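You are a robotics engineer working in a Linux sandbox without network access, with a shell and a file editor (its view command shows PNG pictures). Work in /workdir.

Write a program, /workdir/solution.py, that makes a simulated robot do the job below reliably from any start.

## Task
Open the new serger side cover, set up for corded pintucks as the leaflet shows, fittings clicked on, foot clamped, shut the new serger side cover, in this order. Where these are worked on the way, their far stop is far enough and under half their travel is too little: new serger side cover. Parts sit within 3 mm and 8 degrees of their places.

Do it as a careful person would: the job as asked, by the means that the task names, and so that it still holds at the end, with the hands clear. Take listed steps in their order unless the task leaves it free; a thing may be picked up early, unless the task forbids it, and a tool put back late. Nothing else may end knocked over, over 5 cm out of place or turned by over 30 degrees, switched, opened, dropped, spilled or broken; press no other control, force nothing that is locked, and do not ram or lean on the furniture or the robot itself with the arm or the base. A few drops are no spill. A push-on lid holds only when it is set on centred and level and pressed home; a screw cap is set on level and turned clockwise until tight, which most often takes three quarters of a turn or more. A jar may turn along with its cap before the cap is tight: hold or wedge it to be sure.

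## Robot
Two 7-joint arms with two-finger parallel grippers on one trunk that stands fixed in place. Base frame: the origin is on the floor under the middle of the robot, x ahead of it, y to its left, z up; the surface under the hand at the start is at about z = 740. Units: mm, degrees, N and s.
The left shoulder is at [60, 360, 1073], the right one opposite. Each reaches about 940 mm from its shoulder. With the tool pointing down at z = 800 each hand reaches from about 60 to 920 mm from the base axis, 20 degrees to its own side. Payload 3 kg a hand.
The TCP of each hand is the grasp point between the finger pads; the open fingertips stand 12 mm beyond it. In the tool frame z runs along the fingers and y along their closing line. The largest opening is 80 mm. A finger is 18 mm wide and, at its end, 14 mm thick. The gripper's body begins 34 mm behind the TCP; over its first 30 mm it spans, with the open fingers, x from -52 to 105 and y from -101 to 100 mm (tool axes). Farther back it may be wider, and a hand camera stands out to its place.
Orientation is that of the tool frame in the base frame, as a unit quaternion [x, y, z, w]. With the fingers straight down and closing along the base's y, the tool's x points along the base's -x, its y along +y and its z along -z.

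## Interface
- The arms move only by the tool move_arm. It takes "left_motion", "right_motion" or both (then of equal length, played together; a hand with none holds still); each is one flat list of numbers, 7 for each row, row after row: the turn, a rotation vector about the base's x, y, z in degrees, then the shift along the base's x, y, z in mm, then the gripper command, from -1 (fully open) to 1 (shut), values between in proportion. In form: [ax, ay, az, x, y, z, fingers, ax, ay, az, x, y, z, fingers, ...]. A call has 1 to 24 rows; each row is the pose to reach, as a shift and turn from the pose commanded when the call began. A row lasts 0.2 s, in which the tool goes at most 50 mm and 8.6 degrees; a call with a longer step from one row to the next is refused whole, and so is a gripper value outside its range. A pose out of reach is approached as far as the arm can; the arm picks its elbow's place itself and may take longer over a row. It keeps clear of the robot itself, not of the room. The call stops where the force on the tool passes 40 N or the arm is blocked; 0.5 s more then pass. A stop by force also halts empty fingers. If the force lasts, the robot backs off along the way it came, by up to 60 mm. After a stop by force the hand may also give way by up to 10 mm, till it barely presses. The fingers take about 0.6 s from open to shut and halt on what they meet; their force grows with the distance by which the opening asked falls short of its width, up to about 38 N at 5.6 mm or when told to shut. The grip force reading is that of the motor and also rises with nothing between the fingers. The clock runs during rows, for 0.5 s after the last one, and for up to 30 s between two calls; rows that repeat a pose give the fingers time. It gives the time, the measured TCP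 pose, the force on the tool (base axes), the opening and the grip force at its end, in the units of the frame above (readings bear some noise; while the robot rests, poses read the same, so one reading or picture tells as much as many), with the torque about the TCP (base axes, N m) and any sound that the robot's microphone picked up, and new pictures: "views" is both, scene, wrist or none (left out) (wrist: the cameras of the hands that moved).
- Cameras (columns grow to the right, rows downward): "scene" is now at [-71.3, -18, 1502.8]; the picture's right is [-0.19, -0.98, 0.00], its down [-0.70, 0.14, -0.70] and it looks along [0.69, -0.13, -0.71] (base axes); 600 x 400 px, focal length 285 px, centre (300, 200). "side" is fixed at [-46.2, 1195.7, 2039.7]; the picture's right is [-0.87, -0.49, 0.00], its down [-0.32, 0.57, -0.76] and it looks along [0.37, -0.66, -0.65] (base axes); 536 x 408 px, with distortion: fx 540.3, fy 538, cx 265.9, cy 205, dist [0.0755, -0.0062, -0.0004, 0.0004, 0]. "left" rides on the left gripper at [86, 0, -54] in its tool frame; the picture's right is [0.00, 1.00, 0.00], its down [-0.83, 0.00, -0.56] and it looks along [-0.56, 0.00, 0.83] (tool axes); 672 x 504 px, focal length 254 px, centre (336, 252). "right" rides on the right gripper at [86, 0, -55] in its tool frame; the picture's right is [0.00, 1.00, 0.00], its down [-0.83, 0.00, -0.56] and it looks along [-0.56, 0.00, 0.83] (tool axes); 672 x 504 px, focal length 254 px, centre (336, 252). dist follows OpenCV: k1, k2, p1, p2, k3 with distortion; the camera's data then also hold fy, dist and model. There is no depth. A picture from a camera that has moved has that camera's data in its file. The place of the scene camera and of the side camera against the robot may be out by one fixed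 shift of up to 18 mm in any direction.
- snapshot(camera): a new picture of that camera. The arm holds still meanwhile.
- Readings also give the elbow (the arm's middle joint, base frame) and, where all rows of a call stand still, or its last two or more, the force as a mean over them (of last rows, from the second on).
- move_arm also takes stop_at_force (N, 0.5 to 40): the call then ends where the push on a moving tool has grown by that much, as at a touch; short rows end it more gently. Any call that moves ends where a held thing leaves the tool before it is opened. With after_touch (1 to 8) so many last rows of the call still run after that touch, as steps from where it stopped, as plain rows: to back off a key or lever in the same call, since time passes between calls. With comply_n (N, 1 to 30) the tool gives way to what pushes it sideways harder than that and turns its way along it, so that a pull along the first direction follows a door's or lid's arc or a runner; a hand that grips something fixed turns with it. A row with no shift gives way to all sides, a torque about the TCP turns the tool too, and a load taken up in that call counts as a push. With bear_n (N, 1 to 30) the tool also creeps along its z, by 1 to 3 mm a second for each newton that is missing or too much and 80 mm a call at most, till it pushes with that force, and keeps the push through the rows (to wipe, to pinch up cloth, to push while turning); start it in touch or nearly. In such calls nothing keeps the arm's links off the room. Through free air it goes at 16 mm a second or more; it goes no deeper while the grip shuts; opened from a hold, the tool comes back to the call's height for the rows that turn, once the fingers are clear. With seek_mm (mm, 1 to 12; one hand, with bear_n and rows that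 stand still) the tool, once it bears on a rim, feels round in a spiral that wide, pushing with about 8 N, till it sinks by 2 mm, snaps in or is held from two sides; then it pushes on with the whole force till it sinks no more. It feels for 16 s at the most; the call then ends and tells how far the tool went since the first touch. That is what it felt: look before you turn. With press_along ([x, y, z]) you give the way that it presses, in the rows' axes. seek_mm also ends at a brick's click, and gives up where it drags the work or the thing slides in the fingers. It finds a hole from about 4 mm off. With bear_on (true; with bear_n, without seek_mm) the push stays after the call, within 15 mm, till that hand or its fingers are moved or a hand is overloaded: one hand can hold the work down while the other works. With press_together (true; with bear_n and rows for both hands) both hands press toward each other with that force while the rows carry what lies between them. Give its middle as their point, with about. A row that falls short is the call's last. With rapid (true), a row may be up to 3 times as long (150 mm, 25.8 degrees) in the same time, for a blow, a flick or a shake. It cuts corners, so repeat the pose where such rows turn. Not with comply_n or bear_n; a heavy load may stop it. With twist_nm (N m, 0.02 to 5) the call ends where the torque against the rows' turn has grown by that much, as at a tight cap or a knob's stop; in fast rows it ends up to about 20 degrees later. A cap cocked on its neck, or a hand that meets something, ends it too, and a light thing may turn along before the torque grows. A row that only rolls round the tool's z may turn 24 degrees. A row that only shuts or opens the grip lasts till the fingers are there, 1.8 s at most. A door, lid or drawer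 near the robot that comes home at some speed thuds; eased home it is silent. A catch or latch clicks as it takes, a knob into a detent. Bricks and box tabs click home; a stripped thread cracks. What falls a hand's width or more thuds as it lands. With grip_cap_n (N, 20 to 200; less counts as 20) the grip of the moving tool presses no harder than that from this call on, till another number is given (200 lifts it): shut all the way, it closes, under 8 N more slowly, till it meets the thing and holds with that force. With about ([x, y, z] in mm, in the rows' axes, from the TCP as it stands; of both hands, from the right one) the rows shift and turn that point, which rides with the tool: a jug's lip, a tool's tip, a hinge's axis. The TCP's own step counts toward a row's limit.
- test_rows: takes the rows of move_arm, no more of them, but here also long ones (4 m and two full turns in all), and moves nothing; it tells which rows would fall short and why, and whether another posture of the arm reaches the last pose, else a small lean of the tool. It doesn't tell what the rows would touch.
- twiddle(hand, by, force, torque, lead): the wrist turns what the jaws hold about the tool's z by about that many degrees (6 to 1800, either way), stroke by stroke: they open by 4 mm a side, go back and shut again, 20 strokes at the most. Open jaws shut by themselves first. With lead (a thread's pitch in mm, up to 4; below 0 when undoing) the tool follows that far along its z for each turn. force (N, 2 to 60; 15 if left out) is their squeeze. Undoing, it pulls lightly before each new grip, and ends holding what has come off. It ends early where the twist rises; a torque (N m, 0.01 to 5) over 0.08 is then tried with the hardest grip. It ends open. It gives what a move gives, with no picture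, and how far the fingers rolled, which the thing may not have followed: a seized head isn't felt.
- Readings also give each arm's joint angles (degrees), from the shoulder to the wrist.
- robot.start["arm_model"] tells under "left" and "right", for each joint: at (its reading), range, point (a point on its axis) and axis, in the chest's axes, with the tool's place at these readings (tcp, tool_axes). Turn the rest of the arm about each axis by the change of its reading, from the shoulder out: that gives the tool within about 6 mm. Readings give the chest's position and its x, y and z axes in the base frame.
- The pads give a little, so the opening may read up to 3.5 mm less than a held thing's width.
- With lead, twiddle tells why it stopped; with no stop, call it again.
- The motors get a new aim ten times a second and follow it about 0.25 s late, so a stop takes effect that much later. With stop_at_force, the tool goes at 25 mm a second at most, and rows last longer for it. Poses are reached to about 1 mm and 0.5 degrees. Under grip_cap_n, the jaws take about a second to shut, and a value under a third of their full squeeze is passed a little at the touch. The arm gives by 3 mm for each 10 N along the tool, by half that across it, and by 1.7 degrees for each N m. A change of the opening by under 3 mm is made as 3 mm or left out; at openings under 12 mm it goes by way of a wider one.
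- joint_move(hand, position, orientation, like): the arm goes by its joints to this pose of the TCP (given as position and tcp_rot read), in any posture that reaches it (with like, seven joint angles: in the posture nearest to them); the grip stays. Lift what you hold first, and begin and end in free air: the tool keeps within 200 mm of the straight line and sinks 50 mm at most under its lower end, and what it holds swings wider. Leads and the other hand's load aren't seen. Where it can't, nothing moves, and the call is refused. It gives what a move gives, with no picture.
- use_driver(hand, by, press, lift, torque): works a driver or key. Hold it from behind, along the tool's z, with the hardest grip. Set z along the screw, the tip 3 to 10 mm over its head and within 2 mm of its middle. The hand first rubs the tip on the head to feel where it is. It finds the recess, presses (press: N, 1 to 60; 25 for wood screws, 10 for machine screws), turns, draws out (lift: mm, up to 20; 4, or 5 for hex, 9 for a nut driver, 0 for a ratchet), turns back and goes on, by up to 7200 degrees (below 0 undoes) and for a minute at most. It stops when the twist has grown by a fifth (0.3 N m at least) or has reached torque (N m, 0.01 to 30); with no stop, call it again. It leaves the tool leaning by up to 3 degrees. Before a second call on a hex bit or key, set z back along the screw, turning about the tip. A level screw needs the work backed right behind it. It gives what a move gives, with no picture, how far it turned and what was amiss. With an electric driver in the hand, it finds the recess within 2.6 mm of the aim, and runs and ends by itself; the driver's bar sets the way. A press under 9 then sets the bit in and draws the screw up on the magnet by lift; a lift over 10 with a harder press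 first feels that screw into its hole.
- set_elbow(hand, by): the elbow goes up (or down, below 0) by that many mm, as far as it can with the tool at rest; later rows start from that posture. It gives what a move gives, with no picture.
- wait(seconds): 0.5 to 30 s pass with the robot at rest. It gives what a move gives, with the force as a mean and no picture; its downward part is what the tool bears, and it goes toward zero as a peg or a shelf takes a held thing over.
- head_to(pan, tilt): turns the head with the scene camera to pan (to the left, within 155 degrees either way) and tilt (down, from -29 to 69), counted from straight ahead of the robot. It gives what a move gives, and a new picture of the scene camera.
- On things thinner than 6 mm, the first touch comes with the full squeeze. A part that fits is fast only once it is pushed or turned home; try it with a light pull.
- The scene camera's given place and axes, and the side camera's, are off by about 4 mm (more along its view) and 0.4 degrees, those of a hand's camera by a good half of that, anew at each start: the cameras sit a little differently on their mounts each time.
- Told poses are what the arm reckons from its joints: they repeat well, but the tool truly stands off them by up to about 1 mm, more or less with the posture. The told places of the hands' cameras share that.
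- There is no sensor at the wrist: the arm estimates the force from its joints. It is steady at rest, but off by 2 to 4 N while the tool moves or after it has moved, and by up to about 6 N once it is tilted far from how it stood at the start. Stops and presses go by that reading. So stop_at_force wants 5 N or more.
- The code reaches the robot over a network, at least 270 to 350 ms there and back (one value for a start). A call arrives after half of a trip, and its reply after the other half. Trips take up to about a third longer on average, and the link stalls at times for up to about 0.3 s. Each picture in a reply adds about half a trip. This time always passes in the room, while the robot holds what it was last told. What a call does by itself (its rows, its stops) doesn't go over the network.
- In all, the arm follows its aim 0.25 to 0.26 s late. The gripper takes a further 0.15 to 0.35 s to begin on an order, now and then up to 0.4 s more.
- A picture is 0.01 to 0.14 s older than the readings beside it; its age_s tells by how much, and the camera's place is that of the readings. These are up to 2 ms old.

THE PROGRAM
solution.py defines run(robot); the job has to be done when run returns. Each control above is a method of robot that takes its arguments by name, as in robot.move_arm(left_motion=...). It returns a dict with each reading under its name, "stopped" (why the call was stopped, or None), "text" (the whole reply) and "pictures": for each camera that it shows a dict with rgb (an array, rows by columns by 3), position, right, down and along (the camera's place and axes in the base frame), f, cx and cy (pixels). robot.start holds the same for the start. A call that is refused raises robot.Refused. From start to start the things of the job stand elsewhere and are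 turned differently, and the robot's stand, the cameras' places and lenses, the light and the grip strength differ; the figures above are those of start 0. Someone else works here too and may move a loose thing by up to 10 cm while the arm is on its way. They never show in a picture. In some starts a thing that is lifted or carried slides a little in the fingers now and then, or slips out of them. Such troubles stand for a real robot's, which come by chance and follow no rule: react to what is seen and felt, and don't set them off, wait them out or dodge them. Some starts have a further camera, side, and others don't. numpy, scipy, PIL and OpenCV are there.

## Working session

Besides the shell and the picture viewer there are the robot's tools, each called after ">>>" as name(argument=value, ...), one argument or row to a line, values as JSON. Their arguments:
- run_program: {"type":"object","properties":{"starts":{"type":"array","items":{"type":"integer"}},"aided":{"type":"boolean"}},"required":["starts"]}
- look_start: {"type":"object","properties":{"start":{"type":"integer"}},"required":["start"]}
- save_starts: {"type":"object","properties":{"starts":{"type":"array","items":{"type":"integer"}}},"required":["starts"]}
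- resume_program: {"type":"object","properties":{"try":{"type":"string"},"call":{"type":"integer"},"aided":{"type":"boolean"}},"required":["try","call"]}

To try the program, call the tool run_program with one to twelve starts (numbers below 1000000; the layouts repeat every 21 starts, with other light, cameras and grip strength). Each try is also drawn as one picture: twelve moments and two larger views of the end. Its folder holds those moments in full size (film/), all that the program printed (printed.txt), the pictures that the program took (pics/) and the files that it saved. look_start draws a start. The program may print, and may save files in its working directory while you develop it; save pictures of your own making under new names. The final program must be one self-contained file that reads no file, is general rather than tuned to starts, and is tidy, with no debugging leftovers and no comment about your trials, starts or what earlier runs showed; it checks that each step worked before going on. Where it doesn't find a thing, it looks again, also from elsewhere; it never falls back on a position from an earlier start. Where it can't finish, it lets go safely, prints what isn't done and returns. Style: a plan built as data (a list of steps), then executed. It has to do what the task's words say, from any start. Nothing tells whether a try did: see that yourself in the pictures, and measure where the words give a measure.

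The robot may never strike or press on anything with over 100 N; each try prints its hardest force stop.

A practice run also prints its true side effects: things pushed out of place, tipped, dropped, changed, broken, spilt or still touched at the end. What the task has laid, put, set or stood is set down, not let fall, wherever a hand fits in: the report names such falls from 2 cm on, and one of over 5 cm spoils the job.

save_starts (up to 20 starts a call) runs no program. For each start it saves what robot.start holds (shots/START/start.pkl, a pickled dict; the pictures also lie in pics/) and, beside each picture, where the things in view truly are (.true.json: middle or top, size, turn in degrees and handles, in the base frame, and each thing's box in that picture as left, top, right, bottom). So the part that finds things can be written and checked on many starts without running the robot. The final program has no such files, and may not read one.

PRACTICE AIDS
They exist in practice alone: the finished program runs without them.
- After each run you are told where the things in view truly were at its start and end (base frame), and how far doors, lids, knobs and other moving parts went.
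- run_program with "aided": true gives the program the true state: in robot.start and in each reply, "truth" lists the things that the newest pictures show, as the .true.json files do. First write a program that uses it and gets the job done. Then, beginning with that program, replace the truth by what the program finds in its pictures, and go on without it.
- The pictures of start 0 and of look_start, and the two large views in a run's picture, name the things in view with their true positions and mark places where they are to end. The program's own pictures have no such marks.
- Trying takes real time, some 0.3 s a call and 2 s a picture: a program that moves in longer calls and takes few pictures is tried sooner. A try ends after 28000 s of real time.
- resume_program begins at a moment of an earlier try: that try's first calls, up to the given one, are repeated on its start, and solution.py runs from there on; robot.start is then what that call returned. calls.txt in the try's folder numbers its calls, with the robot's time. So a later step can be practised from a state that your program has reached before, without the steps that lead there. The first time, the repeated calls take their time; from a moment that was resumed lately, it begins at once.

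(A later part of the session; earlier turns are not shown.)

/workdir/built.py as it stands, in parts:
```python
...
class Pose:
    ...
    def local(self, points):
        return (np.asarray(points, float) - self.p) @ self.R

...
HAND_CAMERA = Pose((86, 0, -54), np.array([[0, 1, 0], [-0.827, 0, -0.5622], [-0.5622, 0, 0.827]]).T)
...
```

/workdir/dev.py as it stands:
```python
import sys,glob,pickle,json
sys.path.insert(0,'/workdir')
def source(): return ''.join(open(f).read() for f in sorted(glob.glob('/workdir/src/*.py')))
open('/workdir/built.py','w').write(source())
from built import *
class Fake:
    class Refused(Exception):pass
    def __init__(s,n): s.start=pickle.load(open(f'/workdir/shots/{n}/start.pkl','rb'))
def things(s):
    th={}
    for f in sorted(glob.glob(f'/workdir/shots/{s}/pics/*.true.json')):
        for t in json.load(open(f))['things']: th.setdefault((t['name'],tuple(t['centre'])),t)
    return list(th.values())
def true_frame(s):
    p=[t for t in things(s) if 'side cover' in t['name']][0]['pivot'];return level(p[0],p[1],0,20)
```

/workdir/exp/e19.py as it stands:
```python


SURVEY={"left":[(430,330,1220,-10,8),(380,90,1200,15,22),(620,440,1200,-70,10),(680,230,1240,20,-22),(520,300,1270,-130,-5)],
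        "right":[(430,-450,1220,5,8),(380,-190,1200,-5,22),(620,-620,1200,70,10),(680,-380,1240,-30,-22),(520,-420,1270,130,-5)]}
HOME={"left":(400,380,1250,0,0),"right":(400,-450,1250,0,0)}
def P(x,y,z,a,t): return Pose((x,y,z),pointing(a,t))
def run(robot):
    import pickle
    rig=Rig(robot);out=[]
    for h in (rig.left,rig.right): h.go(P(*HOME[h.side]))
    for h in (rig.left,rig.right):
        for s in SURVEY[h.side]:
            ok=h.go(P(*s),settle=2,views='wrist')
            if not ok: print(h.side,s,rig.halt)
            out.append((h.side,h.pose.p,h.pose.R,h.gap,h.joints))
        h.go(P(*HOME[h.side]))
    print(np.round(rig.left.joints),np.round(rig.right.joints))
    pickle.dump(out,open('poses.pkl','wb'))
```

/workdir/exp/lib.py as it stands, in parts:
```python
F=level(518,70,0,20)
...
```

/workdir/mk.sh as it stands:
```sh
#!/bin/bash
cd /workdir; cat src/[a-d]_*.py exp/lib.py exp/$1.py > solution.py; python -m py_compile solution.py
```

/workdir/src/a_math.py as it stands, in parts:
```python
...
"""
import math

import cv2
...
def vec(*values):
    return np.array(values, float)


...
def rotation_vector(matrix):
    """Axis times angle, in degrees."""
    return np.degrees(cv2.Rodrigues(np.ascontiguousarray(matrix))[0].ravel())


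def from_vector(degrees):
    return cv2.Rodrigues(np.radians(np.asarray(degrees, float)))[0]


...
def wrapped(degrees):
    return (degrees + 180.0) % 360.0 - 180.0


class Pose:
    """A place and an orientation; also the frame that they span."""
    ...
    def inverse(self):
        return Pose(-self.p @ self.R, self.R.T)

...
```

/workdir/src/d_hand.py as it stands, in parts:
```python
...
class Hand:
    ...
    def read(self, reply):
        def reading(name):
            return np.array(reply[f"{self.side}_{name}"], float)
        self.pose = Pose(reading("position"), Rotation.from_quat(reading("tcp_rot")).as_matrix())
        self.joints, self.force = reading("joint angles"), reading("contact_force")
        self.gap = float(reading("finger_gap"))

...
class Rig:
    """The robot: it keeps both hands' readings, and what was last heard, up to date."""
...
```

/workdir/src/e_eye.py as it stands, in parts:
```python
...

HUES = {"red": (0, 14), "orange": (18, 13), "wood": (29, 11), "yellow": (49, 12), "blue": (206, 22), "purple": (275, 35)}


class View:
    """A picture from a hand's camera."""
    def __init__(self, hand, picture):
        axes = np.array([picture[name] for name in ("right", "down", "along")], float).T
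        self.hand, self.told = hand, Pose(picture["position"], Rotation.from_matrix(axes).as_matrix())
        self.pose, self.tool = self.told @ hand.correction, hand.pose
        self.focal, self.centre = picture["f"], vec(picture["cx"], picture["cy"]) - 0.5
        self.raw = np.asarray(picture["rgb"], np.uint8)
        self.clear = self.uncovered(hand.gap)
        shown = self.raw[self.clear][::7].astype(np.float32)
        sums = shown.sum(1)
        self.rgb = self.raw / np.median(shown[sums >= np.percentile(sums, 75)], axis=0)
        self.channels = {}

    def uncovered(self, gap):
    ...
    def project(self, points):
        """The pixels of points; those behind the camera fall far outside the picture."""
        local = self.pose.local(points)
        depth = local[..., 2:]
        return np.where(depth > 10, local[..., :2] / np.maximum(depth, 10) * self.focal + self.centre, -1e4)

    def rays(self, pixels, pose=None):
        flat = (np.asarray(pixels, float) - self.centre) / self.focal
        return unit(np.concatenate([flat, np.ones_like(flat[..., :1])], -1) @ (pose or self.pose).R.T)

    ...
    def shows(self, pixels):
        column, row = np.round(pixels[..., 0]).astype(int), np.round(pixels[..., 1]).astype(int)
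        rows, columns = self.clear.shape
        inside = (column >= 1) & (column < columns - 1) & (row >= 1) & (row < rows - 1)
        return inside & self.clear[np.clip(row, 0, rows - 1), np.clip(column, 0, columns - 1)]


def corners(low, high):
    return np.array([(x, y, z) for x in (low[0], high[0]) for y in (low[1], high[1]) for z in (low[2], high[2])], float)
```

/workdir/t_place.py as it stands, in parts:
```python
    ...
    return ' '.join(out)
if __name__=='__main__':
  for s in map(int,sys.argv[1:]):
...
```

View /workdir/v/a.png

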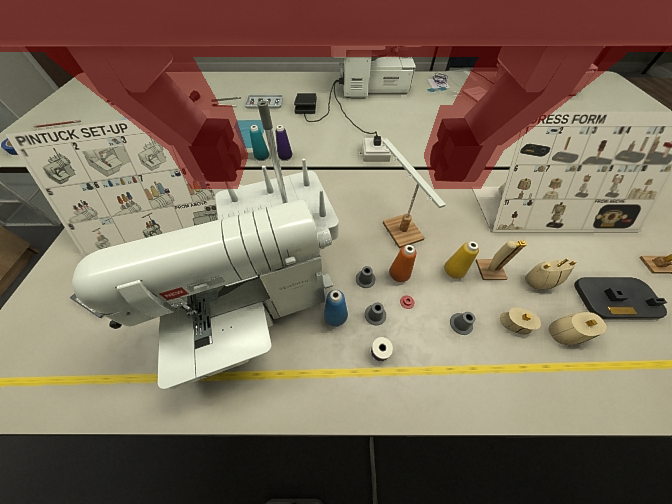

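```bash
cd /workdir && python - <<'E'
s=open('src/e_eye.py').read()
s=s.replace('''HUES = {"red": (0, 14), "orange": (18, 13), "wood": (29, 11), "yellow": (49, 12), "blue": (206, 22), "purple": (275, 35)}
''','''COLOURS = {"red": (0.70, 0.25, 0.26), "orange": (0.52, 0.25, 0.09), "yellow": (0.56, 0.45, 0.11),
           "blue": (0.15, 0.30, 0.43), "purple": (0.17, 0.08, 0.25), "wood": (0.80, 0.63, 0.47)}
''')
s=s.replace('''        self.pose, self.tool = self.told @ hand.correction, hand.pose
''','''        self.pose, self.tool = self.told @ hand.correction, hand.pose
''')
s=s.replace('''        self.rgb = self.raw / np.median(shown[sums >= np.percentile(sums, 75)], axis=0)
        self.channels = {}
''','''        self.white = np.median(shown[sums >= np.percentile(sums, 75)], axis=0)
        self.features = None
''')
s=s.replace('''

def corners(low, high):''','''
    def colours(self, pixels=None):
        """Colours as shares of white: at the pixels, or of the whole picture."""
        if pixels is None:
            return self.raw / self.white
        at = np.atleast_2d(pixels).reshape(-1, pixels.shape[-2], 2).astype(np.float32)
        values = cv2.remap(self.raw.astype(np.float32), at, None, cv2.INTER_LINEAR, borderMode=cv2.BORDER_REPLICATE)
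        return values.reshape(*pixels.shape[:-1], 3) / self.white


def strength(rgb, colour):
    """How much of a colour there is: about 1 on it and 0 beside it, in proportion where they mix."""
    if colour in ("light", "dark"):
        return rgb.mean(-1) * (1.6 if colour == "light" else -1.6)
    chroma = vec(*COLOURS[colour]) - np.mean(COLOURS[colour])
    return rgb @ (chroma / (chroma @ chroma)).astype(np.float32)


def looks(rgb, colour):
    """Which of the colours could be this one, in any light or shade."""
    if colour == "light":
        return rgb.mean(-1) > 0.45
    hue, saturation, value = np.moveaxis(cv2.cvtColor(np.float32(rgb).reshape(1, -1, 3), cv2.COLOR_RGB2HSV)[0], -1, 0)
    if colour == "dark":
        return ((value < 0.46) & (saturation * value < 0.08)).reshape(rgb.shape[:-1])
    own_hue, own_saturation, _ = cv2.cvtColor(np.float32([[COLOURS[colour]]]), cv2.COLOR_RGB2HSV)[0, 0]
    leeway = 11 if own_hue < 60 else 16 if colour == "red" else 30
    return ((np.abs(wrapped(hue - own_hue)) < leeway) & (saturation * value > 0.05) &
            (saturation > 0.55 * own_saturation) & (saturation < 1.55 * own_saturation)).reshape(rgb.shape[:-1])


def matches(views):
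    """Pixels that show the same spots, for each pair of views that share enough of them."""
    sift, matcher, found = cv2.SIFT_create(1500, contrastThreshold=0.015, enable_precise_upscale=True), cv2.BFMatcher(), []
    for view in views:
        if view.features is None:
            spots, codes = sift.detectAndCompute(cv2.cvtColor(view.raw, cv2.COLOR_RGB2GRAY), np.uint8(view.clear))
            view.features = np.array([spot.pt for spot in spots]), codes
    for a, b in itertools.combinations([view for view in views if len(view.features[0]) > 8], 2):
        if np.linalg.norm(a.told.p - b.told.p) > 25:
            pairs = np.array([(best.queryIdx, best.trainIdx) for best, second in
                              matcher.knnMatch(a.features[1], b.features[1], k=2)
                              if best.distance < 0.75 * second.distance], int).reshape(-1, 2)
            here, there = a.features[0][pairs[:, 0]], b.features[0][pairs[:, 1]]
            fit = np.abs(passing(a.pose, a.rays(here), b.pose, b.rays(there))) * a.focal < 4
            if fit.sum() >= 6:
                found.append((a, here[fit], b, there[fit]))
    return found


def passing(a, rays_a, b, rays_b):
    """By what angle (radians) rays from two cameras miss each other."""
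    base = b.p - a.p
    spread = np.sum(np.cross(base, rays_a) ** 2 + np.cross(base, rays_b) ** 2, 1)
    return np.cross(rays_a, rays_b) @ base / np.sqrt(spread + 1e-9)


def calibrate(hands, views):
    """Finds how the cameras really sit on the hands. Returns the matches that it went by."""
    found = matches(views)

    def corrections(x):
        return {hand: Pose(six[:3], from_vector(six[3:] / 10)) for hand, six in zip(hands, x.reshape(-1, 6))}

    def misses(x):
        by = corrections(x)
        poses = {view: view.told @ by[view.hand] for view in views}
        return np.concatenate([x * 0.1] + [a.focal * passing(poses[a], a.rays(here, poses[a]), poses[b],
                                                             b.rays(there, poses[b])) for a, here, b, there in found])
    solved = least_squares(misses, np.zeros(6 * len(hands)), loss="cauchy", f_scale=0.3)
    for hand, correction in corrections(solved.x).items():
        hand.correction = correction
    for view in views:
        view.pose = view.told @ view.hand.correction
    return found


def corners(low, high):''')
open('src/e_eye.py','w').write(s)
s=open('src/a_math.py').read()
s=s.replace("import math\n","import itertools\nimport math\n")
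open('src/a_math.py','w').write(s)
E
cat >> dev.py <<'E'
import os
from PIL import Image
def picture(png):
    c=json.load(open(png[:-4]+'.json'));c['rgb']=np.array(Image.open(png).convert('RGB'));return c
def load_view(rig,png,gap=80):
    h=rig.left if png.endswith('left.png') else rig.right
    c=picture(png);h.gap=gap
    v=View(h,c);v.tool=v.told@HAND_CAMERA.inverse();v.name=os.path.basename(png)[:-4];return v
def survey_views(run,n=12):
    s=int(run.split('start')[1]);rig=Rig(Fake(s%21))
    fs=sorted(glob.glob(f'/workdir/runs/{run}/pics/*_left.png')+glob.glob(f'/workdir/runs/{run}/pics/*_right.png'))[:n]
    return rig,[load_view(rig,f) for f in fs],s%21
def show(c): return np.round(np.r_[c.p,rotation_vector(c.R)],2)
E
cat > t_cal.py <<'E'
from dev import *
import time
for run in sys.argv[1:]:
    rig,vs,s=survey_views(run);t=time.time()
    f=calibrate([rig.left,rig.right],vs)
    r=np.concatenate([254*passing(a.pose,a.rays(h),b.pose,b.rays(t_)) for a,h,b,t_ in f])
    print(run,len(f),len(r),np.median(abs(r)).round(2),show(rig.left.correction),show(rig.right.correction),round(time.time()-t,1))
for n in ('left','right'): x=np.load(f'cal0_{n}.npy');print(x[:3].round(2),np.degrees(x[3:6]/200).round(2))
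E
python t_cal.py 026_start0 026_start13
```

```text
026_start0 45 2990 0.14 [ 1.02  0.94 -0.27  0.13  0.12 -0.09] [-1.52  0.31 -0.56 -0.06 -0.12  0.14] 2.0
026_start13 53 2512 0.16 [-2.86 -1.59  1.56 -0.24  0.13 -0.12] [-0.12  0.44 -1.97 -0.2   0.11 -0.01] 2.0
[1.22 0.61 0.79] [ 0.1   0.17 -0.08]
[-1.3   1.79  0.33] [ 0.01 -0.01  0.08]
```

```bash
cd /workdir && python - <<'E'
s=open('exp/e19.py').read()
a=s.index('SURVEY=');b=s.index('HOME=')
s=s[:a]+'''SURVEY={"left":[(430,330,1220,-10,8),(380,90,1200,15,22),(620,230,1220,20,-20),(620,440,1200,-60,10),(680,300,1200,-105,-8)],
        "right":[(430,-450,1220,5,8),(380,-190,1200,-5,22),(660,-380,1220,-30,-20),(620,-620,1200,60,10),(700,-500,1200,105,-8)]}
'''+s[b:]
open('exp/e19.py','w').write(s)
E
./mk.sh e19
```

```text
(no output)
```

>>> run_program(
  starts=[1,2,4,6,9,15,17,19],
)

```text
start 1: the program ran to its end; ended at 40 s after 14 calls; force stops 0; side effects: none; picture: runs/027_start1/film.png
truly, at the start (base frame, mm): new serger side cover middle [479.0, 31.0, 809.0], turned to -0.0 degrees (shut 0.0, open 55.0); corded tuck foot middle [540.0, 351.0, 764.0], turned -122.0 degrees; cone holder middle [505.0, -313.0, 762.0], turned -121.0 degrees; serger cone middle [785.0, -312.0, 796.0], turned -88.0 degrees; cone holder middle [658.0, -373.0, 762.0], turned -93.0 degrees; serger cone middle [746.0, -524.0, 796.0], turned -126.0 degrees; cone holder middle [514.0, -512.0, 762.0], turned -77.0 degrees; serger cone middle [545.0, -224.0, 796.0], turned -102.0 degrees; cord reel middle [395.0, -276.0, 758.0], turned -111.0 degrees; pintuck guide middle [517.0, 305.0, 763.0], turned -122.0 degrees; reel cap middle [590.0, -345.0, 746.0], turned -56.0 degrees; thread bar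 middle [972.0, -294.0, 840.0], turned -154.0 degrees; new serger hem selector middle [571.0, -182.0, 964.0], slid to -0.0 (shut 0.0, open 14.0); new serger stitch length dial middle [622.0, -233.0, 962.0], turned to 90.0 degrees (shut 0.0, open 180.0); new serger presser foot lever middle [491.0, 98.0, 912.0], turned to 0.0 degrees (shut 0.0, open 50.0); new serger speed slider middle [526.0, -50.0, 959.0], slid to 0.0 (shut 0.0, open 20.0)
truly, at the end (base frame, mm): new serger side cover middle [479.0, 31.0, 809.0], turned to -0.0 degrees (shut 0.0, open 55.0); corded tuck foot middle [540.0, 351.0, 764.0], turned -122.0 degrees; cone holder middle [505.0, -313.0, 762.0], turned -121.0 degrees; serger cone middle [785.0, -312.0, 796.0], turned -88.0 degrees; cone holder middle [658.0, -373.0, 762.0], turned -93.0 degrees; serger cone middle [746.0, -524.0, 796.0], turned -126.0 degrees; cone holder middle [514.0, -512.0, 762.0], turned -77.0 degrees; serger cone middle [545.0, -224.0, 796.0], turned -102.0 degrees; cord reel middle [395.0, -276.0, 758.0], turned -111.0 degrees; pintuck guide middle [517.0, 305.0, 763.0], turned -122.0 degrees; reel cap middle [590.0, -345.0, 746.0], turned -56.0 degrees; thread bar middle [972.0, -294.0, 840.0], turned -154.0 degrees; new serger stitch length dial middle [622.0, -233.0, 962.0], turned to 90.0 degrees (shut 0.0, open 180.0); new serger hem selector middle [571.0, -182.0, 964.0], slid to -0.0 (shut 0.0, open 14.0); new serger presser foot lever middle [491.0, 98.0, 912.0], turned to 0.0 degrees (shut 0.0, open 50.0)
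truly, parts that move: new serger side cover turns from 0 (shut) to 55 (open) degrees: -0 at the start, -0 to -0 on the way, -0 at the end; new serger hem selector slides from 0 (shut) to 14 (open) mm: -0 at the start, -0 to -0 on the way, -0 at the end; new serger stitch length dial turns from 0 (shut) to 180 (open) degrees: 90 at the start, 90 to 90 on the way, 90 at the end; new serger presser foot lever turns from 0 (shut) to 50 (open) degrees: 0 at the start, 0 to 0 on the way, 0 at the end; new serger speed slider slides from 0 (shut) to 20 (open) mm: 0 at the start, 0 to 0 on the way, 0 at the end; new serger threading door turns from 0 (shut) to 85 (open) degrees: -0 at the start, -0 to -0 on the way, -0 at the end; new serger needle bar slides from 0 (shut) to 14 (open) mm: -0 at the start, -0 to -0 on the way, -0 at the end; new serger presser bar slides from 0 (shut) to 7 (open) mm: 0 at the start, 0 to 0 on the way, 0 at the end
[-18. -39.  10. 128.   6.  91. -10.] [-29. -37.  10. 127.   6.  90. -21.]

start 2: the program ran to its end; ended at 40 s after 14 calls; force stops 0; side effects: none; picture: runs/027_start2/film.png
truly, at the start (base frame, mm): new serger side cover middle [529.0, 81.0, 809.0], turned to -0.0 degrees (shut 0.0, open 55.0); corded tuck foot middle [741.0, 295.0, 764.0], turned -105.0 degrees; cone holder middle [636.0, -295.0, 762.0], turned -71.0 degrees; serger cone middle [708.0, -381.0, 796.0], turned -90.0 degrees; cone holder middle [631.0, -380.0, 762.0], turned -81.0 degrees; serger cone middle [715.0, -494.0, 796.0], turned -101.0 degrees; cone holder middle [558.0, -476.0, 762.0], turned -114.0 degrees; serger cone middle [822.0, -224.0, 796.0], turned -102.0 degrees; cord reel middle [535.0, -242.0, 758.0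], turned -83.0 degrees; pintuck guide middle [732.0, 244.0, 763.0], turned -105.0 degrees; reel cap middle [440.0, -235.0, 746.0], turned -88.0 degrees; thread bar middle [927.0, -356.0, 840.0], turned -154.0 degrees; new serger presser foot lever middle [541.0, 148.0, 912.0], turned to 0.0 degrees (shut 0.0, open 50.0); new serger speed slider middle [576.0, 0.0, 959.0], slid to 0.0 (shut 0.0, open 20.0); new serger presser bar middle [600.0, 57.0, 898.0], slid to 0.0 (shut 0.0, open 7.0); new serger hem selector middle [621.0, -132.0, 964.0], slid to -0.0 (shut 0.0, open 14.0)
truly, at the end (base frame, mm): new serger side cover middle [529.0, 81.0, 809.0], turned to -0.0 degrees (shut 0.0, open 55.0); corded tuck foot middle [741.0, 295.0, 764.0], turned -105.0 degrees; cone holder middle [636.0, -295.0, 762.0], turned -71.0 degrees; serger cone middle [708.0, -381.0, 796.0], turned -90.0 degrees; cone holder middle [631.0, -380.0, 762.0], turned -81.0 degrees; serger cone middle [715.0, -494.0, 796.0], turned -101.0 degrees; cone holder middle [558.0, -476.0, 762.0], turned -114.0 degrees; serger cone middle [822.0, -224.0, 796.0], turned -102.0 degrees; cord reel middle [535.0, -242.0, 758.0], turned -83.0 degrees; pintuck guide middle [732.0, 244.0, 763.0], turned -105.0 degrees; reel cap middle [440.0, -235.0, 746.0], turned -88.0 degrees; thread bar middle [927.0, -356.0, 840.0], turned -154.0 degrees; new serger presser foot lever middle [541.0, 148.0, 912.0], turned to 0.0 degrees (shut 0.0, open 50.0)
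truly, parts that move: new serger side cover turns from 0 (shut) to 55 (open) degrees: -0 at the start, -0 to -0 on the way, -0 at the end; new serger presser foot lever turns from 0 (shut) to 50 (open) degrees: 0 at the start, 0 to 0 on the way, 0 at the end; new serger speed slider slides from 0 (shut) to 20 (open) mm: 0 at the start, 0 to 0 on the way, 0 at the end; new serger presser bar slides from 0 (shut) to 7 (open) mm: 0 at the start, 0 to 0 on the way, 0 at the end; new serger hem selector slides from 0 (shut) to 14 (open) mm: -0 at the start, -0 to -0 on the way, -0 at the end; new serger stitch length dial turns from 0 (shut) to 180 (open) degrees: 90 at the start, 90 to 90 on the way, 90 at the end; new serger needle bar slides from 0 (shut) to 14 (open) mm: -0 at the start, -0 to -0 on the way, -0 at the end; new serger threading door turns from 0 (shut) to 85 (open) degrees: -0 at the start, -0 to -0 on the way, -0 at the end
[-19. -39.  11. 128.   6.  91. -11.] [-28. -37.   9. 127.   5.  90. -20.]

start 4: the program ran to its end; ended at 39 s after 14 calls; force stops 0; side effects: none; picture: runs/027_start4/film.png
truly, at the start (base frame, mm): new serger side cover middle [429.0, -19.0, 809.0], turned to -0.0 degrees (shut 0.0, open 55.0); corded tuck foot middle [474.0, 287.0, 764.0], turned -111.0 degrees; cone holder middle [579.0, -306.0, 762.0], turned -68.0 degrees; serger cone middle [712.0, -397.0, 796.0], turned -72.0 degrees; cone holder middle [641.0, -494.0, 762.0], turned -71.0 degrees; serger cone middle [669.0, -582.0, 796.0], turned -117.0 degrees; cone holder middle [458.0, -605.0, 762.0], turned -65.0 degrees; serger cone middle [606.0, -391.0, 796.0], turned -86.0 degrees; cord reel middle [504.0, -295.0, 758.0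], turned -66.0 degrees; pintuck guide middle [460.0, 238.0, 763.0], turned -111.0 degrees; reel cap middle [559.0, -494.0, 746.0], turned -76.0 degrees; thread bar middle [918.0, -308.0, 840.0], turned -175.0 degrees; new serger stitch length dial middle [572.0, -283.0, 962.0], turned to 90.0 degrees (shut 0.0, open 180.0); new serger hem selector middle [521.0, -232.0, 964.0], slid to -0.0 (shut 0.0, open 14.0); new serger speed slider middle [476.0, -100.0, 959.0], slid to 0.0 (shut 0.0, open 20.0); new serger presser foot lever middle [441.0, 48.0, 912.0], turned to 0.0 degrees (shut 0.0, open 50.0)
truly, at the end (base frame, mm): new serger side cover middle [429.0, -19.0, 809.0], turned to -0.0 degrees (shut 0.0, open 55.0); corded tuck foot middle [474.0, 287.0, 764.0], turned -111.0 degrees; cone holder middle [579.0, -306.0, 762.0], turned -68.0 degrees; serger cone middle [712.0, -397.0, 796.0], turned -72.0 degrees; cone holder middle [641.0, -494.0, 762.0], turned -71.0 degrees; serger cone middle [669.0, -582.0, 796.0], turned -117.0 degrees; cone holder middle [458.0, -605.0, 762.0], turned -65.0 degrees; serger cone middle [606.0, -391.0, 796.0], turned -86.0 degrees; cord reel middle [504.0, -295.0, 758.0], turned -66.0 degrees; pintuck guide middle [460.0, 238.0, 763.0], turned -111.0 degrees; reel cap middle [559.0, -494.0, 746.0], turned -76.0 degrees; thread bar middle [918.0, -308.0, 840.0], turned -175.0 degrees; new serger stitch length dial middle [572.0, -283.0, 962.0], turned to 90.0 degrees (shut 0.0, open 180.0); new serger hem selector middle [521.0, -232.0, 964.0], slid to -0.0 (shut 0.0, open 14.0)
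truly, parts that move: new serger side cover turns from 0 (shut) to 55 (open) degrees: -0 at the start, -0 to -0 on the way, -0 at the end; new serger stitch length dial turns from 0 (shut) to 180 (open) degrees: 90 at the start, 90 to 90 on the way, 90 at the end; new serger hem selector slides from 0 (shut) to 14 (open) mm: -0 at the start, -0 to -0 on the way, -0 at the end; new serger speed slider slides from 0 (shut) to 20 (open) mm: 0 at the start, 0 to 0 on the way, 0 at the end; new serger presser foot lever turns from 0 (shut) to 50 (open) degrees: 0 at the start, 0 to 0 on the way, 0 at the end; new serger threading door turns from 0 (shut) to 85 (open) degrees: -0 at the start, -0 to -0 on the way, -0 at the end; new serger presser bar slides from 0 (shut) to 7 (open) mm: 0 at the start, 0 to 0 on the way, 0 at the end; new serger needle bar slides from 0 (shut) to 14 (open) mm: -0 at the start, -0 to -0 on the way, -0 at the end
[-21. -39.  12. 128.   7.  91. -12.] [-34. -38.  13. 127.   8.  90. -24.]

start 6: the program ran to its end; ended at 39 s after 14 calls; force stops 0; side effects: none; picture: runs/027_start6/film.png
truly, at the start (base frame, mm): new serger side cover middle [479.0, -69.0, 809.0], turned to -0.0 degrees (shut 0.0, open 55.0); corded tuck foot middle [497.0, 116.0, 764.0], turned -94.0 degrees; cone holder middle [528.0, -418.0, 762.0], turned -112.0 degrees; serger cone middle [670.0, -542.0, 796.0], turned -94.0 degrees; cone holder middle [589.0, -511.0, 762.0], turned -108.0 degrees; serger cone middle [795.0, -598.0, 796.0], turned -97.0 degrees; cone holder middle [594.0, -627.0, 762.0], turned -73.0 degrees; serger cone middle [693.0, -384.0, 796.0], turned -57.0 degrees; cord reel middle [530.0, -295.0, 758.0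], turned -109.0 degrees; pintuck guide middle [497.0, 65.0, 763.0], turned -94.0 degrees; reel cap middle [610.0, -435.0, 746.0], turned -91.0 degrees; thread bar middle [850.0, -486.0, 840.0], turned 165.0 degrees; new serger hem selector middle [571.0, -282.0, 964.0], slid to -0.0 (shut 0.0, open 14.0); new serger stitch length dial middle [622.0, -333.0, 962.0], turned to 90.0 degrees (shut 0.0, open 180.0); new serger presser foot lever middle [491.0, -2.0, 912.0], turned to 0.0 degrees (shut 0.0, open 50.0); new serger speed slider middle [526.0, -150.0, 959.0], slid to 0.0 (shut 0.0, open 20.0)
truly, at the end (base frame, mm): new serger side cover middle [479.0, -69.0, 809.0], turned to -0.0 degrees (shut 0.0, open 55.0); corded tuck foot middle [497.0, 116.0, 764.0], turned -94.0 degrees; cone holder middle [528.0, -418.0, 762.0], turned -112.0 degrees; serger cone middle [670.0, -542.0, 796.0], turned -94.0 degrees; cone holder middle [589.0, -511.0, 762.0], turned -108.0 degrees; serger cone middle [795.0, -598.0, 796.0], turned -97.0 degrees; cone holder middle [594.0, -627.0, 762.0], turned -73.0 degrees; serger cone middle [693.0, -384.0, 796.0], turned -57.0 degrees; cord reel middle [530.0, -295.0, 758.0], turned -109.0 degrees; pintuck guide middle [497.0, 65.0, 763.0], turned -94.0 degrees; reel cap middle [610.0, -435.0, 746.0], turned -91.0 degrees; thread bar middle [850.0, -486.0, 840.0], turned 165.0 degrees; new serger hem selector middle [571.0, -282.0, 964.0], slid to -0.0 (shut 0.0, open 14.0); new serger stitch length dial middle [622.0, -333.0, 962.0], turned to 90.0 degrees (shut 0.0, open 180.0); new serger speed slider middle [526.0, -150.0, 959.0], slid to 0.0 (shut 0.0, open 20.0)
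truly, parts that move: new serger side cover turns from 0 (shut) to 55 (open) degrees: -0 at the start, -0 to -0 on the way, -0 at the end; new serger hem selector slides from 0 (shut) to 14 (open) mm: -0 at the start, -0 to -0 on the way, -0 at the end; new serger stitch length dial turns from 0 (shut) to 180 (open) degrees: 90 at the start, 90 to 90 on the way, 90 at the end; new serger presser foot lever turns from 0 (shut) to 50 (open) degrees: 0 at the start, 0 to 0 on the way, 0 at the end; new serger speed slider slides from 0 (shut) to 20 (open) mm: 0 at the start, 0 to 0 on the way, 0 at the end; new serger threading door turns from 0 (shut) to 85 (open) degrees: -0 at the start, -0 to -0 on the way, -0 at the end; new serger needle bar slides from 0 (shut) to 14 (open) mm: -0 at the start, -0 to -0 on the way, -0 at the end; new serger differential feed lever turns from -15 (shut) to 38 (open) degrees: -0 at the start, -0 to -0 on the way, -0 at the end
[-11. -38.   5. 128.   3.  90.  -7.] [-32. -37.  12. 126.   7.  90. -22.]

start 9: the program ran to its end; ended at 40 s after 14 calls; force stops 0; side effects: none; picture: runs/027_start9/film.png
truly, at the start (base frame, mm): new serger side cover middle [479.0, 131.0, 809.0], turned to -0.0 degrees (shut 0.0, open 55.0); corded tuck foot middle [604.0, 420.0, 764.0], turned -90.0 degrees; cone holder middle [612.0, -165.0, 762.0], turned -122.0 degrees; serger cone middle [773.0, -326.0, 796.0], turned -70.0 degrees; cone holder middle [575.0, -318.0, 762.0], turned -74.0 degrees; serger cone middle [661.0, -354.0, 796.0], turned -104.0 degrees; cone holder middle [542.0, -441.0, 762.0], turned -68.0 degrees; serger cone middle [713.0, -221.0, 796.0], turned -65.0 degrees; cord reel middle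 [514.0, -173.0, 758.0], turned -119.0 degrees; pintuck guide middle [609.0, 369.0, 763.0], turned -90.0 degrees; reel cap middle [515.0, -240.0, 746.0], turned -102.0 degrees; thread bar middle [902.0, -187.0, 840.0], turned -171.0 degrees; new serger presser foot lever middle [491.0, 198.0, 912.0], turned to 0.0 degrees (shut 0.0, open 50.0); new serger speed slider middle [526.0, 50.0, 959.0], slid to 0.0 (shut 0.0, open 20.0); new serger presser bar middle [550.0, 107.0, 898.0], slid to 0.0 (shut 0.0, open 7.0); new serger stitch length dial middle [622.0, -133.0, 962.0], turned to 90.0 degrees (shut 0.0, open 180.0)
truly, at the end (base frame, mm): new serger side cover middle [479.0, 131.0, 809.0], turned to -0.0 degrees (shut 0.0, open 55.0); corded tuck foot middle [604.0, 420.0, 764.0], turned -90.0 degrees; cone holder middle [612.0, -165.0, 762.0], turned -122.0 degrees; serger cone middle [773.0, -326.0, 796.0], turned -70.0 degrees; cone holder middle [575.0, -318.0, 762.0], turned -74.0 degrees; serger cone middle [661.0, -354.0, 796.0], turned -104.0 degrees; cone holder middle [542.0, -441.0, 762.0], turned -68.0 degrees; serger cone middle [713.0, -221.0, 796.0], turned -65.0 degrees; cord reel middle [514.0, -173.0, 758.0], turned -119.0 degrees; pintuck guide middle [609.0, 369.0, 763.0], turned -90.0 degrees; reel cap middle [515.0, -240.0, 746.0], turned -102.0 degrees; thread bar middle [902.0, -187.0, 840.0], turned -171.0 degrees; new serger presser foot lever middle [491.0, 198.0, 912.0], turned to 0.0 degrees (shut 0.0, open 50.0)
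truly, parts that move: new serger side cover turns from 0 (shut) to 55 (open) degrees: -0 at the start, -0 to -0 on the way, -0 at the end; new serger presser foot lever turns from 0 (shut) to 50 (open) degrees: 0 at the start, 0 to 0 on the way, 0 at the end; new serger speed slider slides from 0 (shut) to 20 (open) mm: 0 at the start, 0 to 0 on the way, 0 at the end; new serger presser bar slides from 0 (shut) to 7 (open) mm: 0 at the start, 0 to 0 on the way, 0 at the end; new serger stitch length dial turns from 0 (shut) to 180 (open) degrees: 90 at the start, 90 to 90 on the way, 90 at the end; new serger hem selector slides from 0 (shut) to 14 (open) mm: -0 at the start, -0 to -0 on the way, -0 at the end; new serger needle bar slides from 0 (shut) to 14 (open) mm: -0 at the start, -0 to -0 on the way, -0 at the end
[-25. -40.  14. 128.   9.  91. -14.] [-28. -37.   9. 127.   5.  90. -20.]

start 15: the program ran to its end; ended at 43 s after 14 calls; force stops 0; side effects: none; picture: runs/027_start15/film.png
truly, at the start (base frame, mm): new serger side cover middle [479.0, 131.0, 809.0], turned to -0.0 degrees (shut 0.0, open 55.0); corded tuck foot middle [617.0, 370.0, 764.0], turned -73.0 degrees; cone holder middle [598.0, -236.0, 762.0], turned -74.0 degrees; serger cone middle [766.0, -323.0, 796.0], turned -113.0 degrees; cone holder middle [515.0, -247.0, 762.0], turned -95.0 degrees; serger cone middle [676.0, -415.0, 796.0], turned -101.0 degrees; cone holder middle [581.0, -333.0, 762.0], turned -115.0 degrees; serger cone middle [735.0, -204.0, 796.0], turned -80.0 degrees; cord reel middle [575.0, -167.0, 758.0], turned -83.0 degrees; pintuck guide middle [636.0, 322.0, 763.0], turned -73.0 degrees; reel cap middle [501.0, -182.0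, 746.0], turned -102.0 degrees; thread bar middle [968.0, -207.0, 840.0], turned 150.0 degrees; new serger stitch length dial middle [622.0, -133.0, 962.0], turned to 90.0 degrees (shut 0.0, open 180.0); new serger hem selector middle [571.0, -82.0, 964.0], slid to -0.0 (shut 0.0, open 14.0); new serger presser foot lever middle [491.0, 198.0, 912.0], turned to 0.0 degrees (shut 0.0, open 50.0); new serger speed slider middle [526.0, 50.0, 959.0], slid to 0.0 (shut 0.0, open 20.0)
truly, at the end (base frame, mm): new serger side cover middle [479.0, 131.0, 809.0], turned to -0.0 degrees (shut 0.0, open 55.0); corded tuck foot middle [617.0, 370.0, 764.0], turned -73.0 degrees; cone holder middle [598.0, -236.0, 762.0], turned -74.0 degrees; serger cone middle [766.0, -323.0, 796.0], turned -113.0 degrees; cone holder middle [515.0, -247.0, 762.0], turned -95.0 degrees; serger cone middle [676.0, -415.0, 796.0], turned -101.0 degrees; cone holder middle [581.0, -333.0, 762.0], turned -115.0 degrees; serger cone middle [735.0, -204.0, 796.0], turned -80.0 degrees; cord reel middle [575.0, -167.0, 758.0], turned -83.0 degrees; pintuck guide middle [636.0, 322.0, 763.0], turned -73.0 degrees; reel cap middle [501.0, -182.0, 746.0], turned -102.0 degrees; thread bar middle [968.0, -207.0, 840.0], turned 150.0 degrees; new serger presser foot lever middle [491.0, 198.0, 912.0], turned to 0.0 degrees (shut 0.0, open 50.0)
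truly, parts that move: new serger side cover turns from 0 (shut) to 55 (open) degrees: -0 at the start, -0 to -0 on the way, -0 at the end; new serger stitch length dial turns from 0 (shut) to 180 (open) degrees: 90 at the start, 90 to 90 on the way, 90 at the end; new serger hem selector slides from 0 (shut) to 14 (open) mm: -0 at the start, -0 to -0 on the way, -0 at the end; new serger presser foot lever turns from 0 (shut) to 50 (open) degrees: 0 at the start, 0 to 0 on the way, 0 at the end; new serger speed slider slides from 0 (shut) to 20 (open) mm: 0 at the start, 0 to 0 on the way, 0 at the end; new serger presser bar slides from 0 (shut) to 7 (open) mm: 0 at the start, 0 to 0 on the way, 0 at the end; new serger needle bar slides from 0 (shut) to 14 (open) mm: -0 at the start, -0 to -0 on the way, -0 at the end
[-23. -39.  13. 128.   8.  91. -13.] [-24. -37.   6. 127.   4.  90. -19.]

start 17: the program ran to its end; ended at 40 s after 14 calls; force stops 0; side effects: none; picture: runs/027_start17/film.png
truly, at the start (base frame, mm): new serger side cover middle [579.0, -69.0, 809.0], turned to -0.0 degrees (shut 0.0, open 55.0); corded tuck foot middle [701.0, 251.0, 764.0], turned -83.0 degrees; cone holder middle [613.0, -399.0, 762.0], turned -114.0 degrees; serger cone middle [779.0, -529.0, 796.0], turned -83.0 degrees; cone holder middle [679.0, -530.0, 762.0], turned -87.0 degrees; serger cone middle [783.0, -636.0, 796.0], turned -97.0 degrees; cone holder middle [611.0, -591.0, 762.0], turned -88.0 degrees; serger cone middle [773.0, -397.0, 796.0], turned -55.0 degrees; cord reel middle [498.0, -394.0, 758.0], turned -87.0 degrees; pintuck guide middle [711.0, 201.0, 763.0], turned -83.0 degrees; reel cap middle [700.0, -453.0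, 746.0], turned -96.0 degrees; thread bar middle [974.0, -464.0, 840.0], turned 172.0 degrees; new serger hem selector middle [671.0, -281.0, 964.0], slid to -0.0 (shut 0.0, open 14.0); new serger presser foot lever middle [591.0, -2.0, 912.0], turned to 0.0 degrees (shut 0.0, open 50.0); new serger stitch length dial middle [722.0, -333.0, 962.0], turned to 90.0 degrees (shut 0.0, open 180.0); new serger speed slider middle [626.0, -150.0, 959.0], slid to 0.0 (shut 0.0, open 20.0)
truly, at the end (base frame, mm): new serger side cover middle [579.0, -69.0, 809.0], turned to -0.0 degrees (shut 0.0, open 55.0); corded tuck foot middle [701.0, 251.0, 764.0], turned -83.0 degrees; cone holder middle [613.0, -399.0, 762.0], turned -114.0 degrees; serger cone middle [779.0, -529.0, 796.0], turned -83.0 degrees; cone holder middle [679.0, -530.0, 762.0], turned -87.0 degrees; serger cone middle [783.0, -636.0, 796.0], turned -97.0 degrees; cone holder middle [611.0, -591.0, 762.0], turned -88.0 degrees; serger cone middle [773.0, -397.0, 796.0], turned -55.0 degrees; cord reel middle [498.0, -394.0, 758.0], turned -87.0 degrees; pintuck guide middle [711.0, 201.0, 763.0], turned -83.0 degrees; reel cap middle [700.0, -453.0, 746.0], turned -96.0 degrees; thread bar middle [974.0, -464.0, 840.0], turned 172.0 degrees; new serger hem selector middle [671.0, -281.0, 964.0], slid to -0.0 (shut 0.0, open 14.0); new serger stitch length dial middle [722.0, -333.0, 962.0], turned to 90.0 degrees (shut 0.0, open 180.0)
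truly, parts that move: new serger side cover turns from 0 (shut) to 55 (open) degrees: -0 at the start, -0 to -0 on the way, -0 at the end; new serger hem selector slides from 0 (shut) to 14 (open) mm: -0 at the start, -0 to -0 on the way, -0 at the end; new serger presser foot lever turns from 0 (shut) to 50 (open) degrees: 0 at the start, 0 to 0 on the way, 0 at the end; new serger stitch length dial turns from 0 (shut) to 180 (open) degrees: 90 at the start, 90 to 90 on the way, 90 at the end; new serger speed slider slides from 0 (shut) to 20 (open) mm: 0 at the start, 0 to 0 on the way, 0 at the end; new serger needle bar slides from 0 (shut) to 14 (open) mm: -0 at the start, -0 to -0 on the way, -0 at the end; new serger threading door turns from 0 (shut) to 85 (open) degrees: -0 at the start, -0 to -0 on the way, -0 at the end; new serger differential feed lever turns from -15 (shut) to 38 (open) degrees: -0 at the start, -0 to -0 on the way, -0 at the end
[-15. -39.   8. 128.   5.  91.  -9.] [-31. -37.  11. 126.   6.  90. -22.]

start 19: the program ran to its end; ended at 40 s after 14 calls; force stops 0; side effects: none; picture: runs/027_start19/film.png
truly, at the start (base frame, mm): new serger side cover middle [379.0, -69.0, 809.0], turned to -0.0 degrees (shut 0.0, open 55.0); corded tuck foot middle [429.0, 231.0, 764.0], turned -97.0 degrees; cone holder middle [553.0, -393.0, 762.0], turned -117.0 degrees; serger cone middle [646.0, -516.0, 796.0], turned -99.0 degrees; cone holder middle [403.0, -440.0, 762.0], turned -90.0 degrees; serger cone middle [618.0, -623.0, 796.0], turned -78.0 degrees; cone holder middle [479.0, -613.0, 762.0], turned -122.0 degrees; serger cone middle [559.0, -471.0, 796.0], turned -92.0 degrees; cord reel middle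 [467.0, -357.0, 758.0], turned -121.0 degrees; pintuck guide middle [426.0, 180.0, 763.0], turned -97.0 degrees; reel cap middle [402.0, -542.0, 746.0], turned -76.0 degrees; thread bar middle [751.0, -380.0, 840.0], turned -162.0 degrees; new serger hem selector middle [471.0, -282.0, 964.0], slid to -0.0 (shut 0.0, open 14.0); new serger stitch length dial middle [522.0, -333.0, 962.0], turned to 90.0 degrees (shut 0.0, open 180.0); new serger speed slider middle [426.0, -150.0, 959.0], slid to 0.0 (shut 0.0, open 20.0); new serger threading door middle [474.0, -281.0, 850.0], turned to -0.0 degrees (shut 0.0, open 85.0)
truly, at the end (base frame, mm): new serger side cover middle [379.0, -69.0, 809.0], turned to -0.0 degrees (shut 0.0, open 55.0); corded tuck foot middle [429.0, 231.0, 764.0], turned -97.0 degrees; cone holder middle [553.0, -393.0, 762.0], turned -117.0 degrees; serger cone middle [646.0, -516.0, 796.0], turned -99.0 degrees; cone holder middle [403.0, -440.0, 762.0], turned -90.0 degrees; serger cone middle [618.0, -623.0, 796.0], turned -78.0 degrees; cone holder middle [479.0, -613.0, 762.0], turned -122.0 degrees; serger cone middle [559.0, -471.0, 796.0], turned -92.0 degrees; cord reel middle [467.0, -357.0, 758.0], turned -121.0 degrees; pintuck guide middle [426.0, 180.0, 763.0], turned -97.0 degrees; reel cap middle [402.0, -542.0, 746.0], turned -76.0 degrees; thread bar middle [751.0, -380.0, 840.0], turned -162.0 degrees; new serger stitch length dial middle [522.0, -333.0, 962.0], turned to 90.0 degrees (shut 0.0, open 180.0); new serger hem selector middle [471.0, -282.0, 964.0], slid to -0.0 (shut 0.0, open 14.0); new serger speed slider middle [426.0, -150.0, 959.0], slid to 0.0 (shut 0.0, open 20.0); new serger threading door middle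 [474.0, -281.0, 850.0], turned to -0.0 degrees (shut 0.0, open 85.0)
truly, parts that move: new serger side cover turns from 0 (shut) to 55 (open) degrees: -0 at the start, -0 to -0 on the way, -0 at the end; new serger hem selector slides from 0 (shut) to 14 (open) mm: -0 at the start, -0 to -0 on the way, -0 at the end; new serger stitch length dial turns from 0 (shut) to 180 (open) degrees: 90 at the start, 90 to 90 on the way, 90 at the end; new serger speed slider slides from 0 (shut) to 20 (open) mm: 0 at the start, 0 to 0 on the way, 0 at the end; new serger threading door turns from 0 (shut) to 85 (open) degrees: -0 at the start, -0 to -0 on the way, -0 at the end; new serger presser foot lever turns from 0 (shut) to 50 (open) degrees: 0 at the start, 0 to 0 on the way, 0 at the end; new serger needle bar slides from 0 (shut) to 14 (open) mm: -0 at the start, -0 to -0 on the way, -0 at the end; new serger differential feed lever turns from -15 (shut) to 38 (open) degrees: -0 at the start, -0 to -0 on the way, -0 at the end
[ -6. -38.   2. 128.   1.  90.  -5.] [-27. -37.   8. 127.   5.  90. -20.]
```

```bash
cd /workdir
cat > t_cache.py <<'E'
from dev import *
RUNS=['026_start0','026_start13']+[f'027_start{s}' for s in (1,2,4,6,9,15,17,19)]
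def cached(run):
    rig,vs,s=survey_views(run)
    f=f'/workdir/v/cal_{run}.pkl'
    if not os.path.exists(f):
        calibrate([rig.left,rig.right],vs);pickle.dump([(h.correction.p,h.correction.R) for h in (rig.left,rig.right)],open(f,'wb'))
    for h,c in zip((rig.left,rig.right),pickle.load(open(f,'rb'))): h.correction=Pose(*c)
    for v in vs: v.pose=v.told@v.hand.correction
    return rig,vs,s
def plane(vs,F,org,ex,ey,xr,yr,s):
    xs=np.arange(xr[0],xr[1],np.sign(xr[1]-xr[0])/s);ys=np.arange(yr[0],yr[1],np.sign(yr[1]-yr[0])/s)
    A,B=np.meshgrid(xs,ys);P=F.at(vec(*org)+A[...,None]*vec(*ex)+B[...,None]*vec(*ey));out=[]
    for v in vs:
        px=v.project(P);c=v.colours(px);c[~v.shows(px)]=np.nan;out.append(c)
    return out
def gridded(im,xr,yr,s,grid=10,gain=200):
    im=np.ascontiguousarray(np.clip(np.nan_to_num(im)*gain,0,255).astype(np.uint8))
    gx=range(int(np.ceil(min(xr)/grid))*grid,int(max(xr))+1,grid);gy=range(int(np.ceil(min(yr)/grid))*grid,int(max(yr))+1,grid)
    for i,x in enumerate(gx):
        px=int(round(abs(x-xr[0])*s))
        if grid*s>=35 or i%2==0: cv2.putText(im,str(x),(px-10,10),0,0.33,(255,0,255),1)
        for y in gy: cv2.drawMarker(im,(px,int(round(abs(y-yr[0])*s))),(0,255,255),cv2.MARKER_CROSS,2)
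    for y in gy: cv2.putText(im,str(y),(0,int(abs(y-yr[0])*s)+4),0,0.33,(255,0,255),1)
    return im
def save(rows,out='/workdir/v/a.png'):
    rs=[]
    for r in rows:
        h=max(i.shape[0] for i in r);rs.append(np.hstack([np.pad(i,((0,h-i.shape[0]),(0,3),(0,0))) for i in r]))
    w=max(r.shape[1] for r in rs);Image.fromarray(np.vstack([np.pad(r,((0,3),(0,w-r.shape[1]),(0,0))) for r in rs])).save(out)
if __name__=='__main__':
    fr=[];tp=[];bd=[]
    for run in RUNS:
        rig,vs,s=cached(run);F=true_frame(s);print(run,show(rig.left.correction),show(rig.right.correction))
        front=[v for v in vs if F.local(v.pose.p)[0]<-170]
        fr+=plane(front,F,(-34,0,0),(0,1,0),(0,0,1),(40,-320),(1000,840),3)
        tp+=plane(vs,F,(0,0,1016),(0,1,0),(1,0,0),(40,-320),(80,-30),3)
        bd+=plane(front,F,(0,0,854),(0,1,0),(1,0,0),(40,-320),(-20,-140),3)
    import warnings;warnings.simplefilter('ignore')
    save([[gridded(np.nanmedian(fr,0),(40,-320),(1000,840),3,gain=260)],[gridded(np.nanmedian(tp,0),(40,-320),(80,-30),3)],[gridded(np.nanmedian(bd,0),(40,-320),(-20,-140),3)]])
E
python t_cache.py
```

```text
bash:  3889 Killed                     python t_cache.py
```

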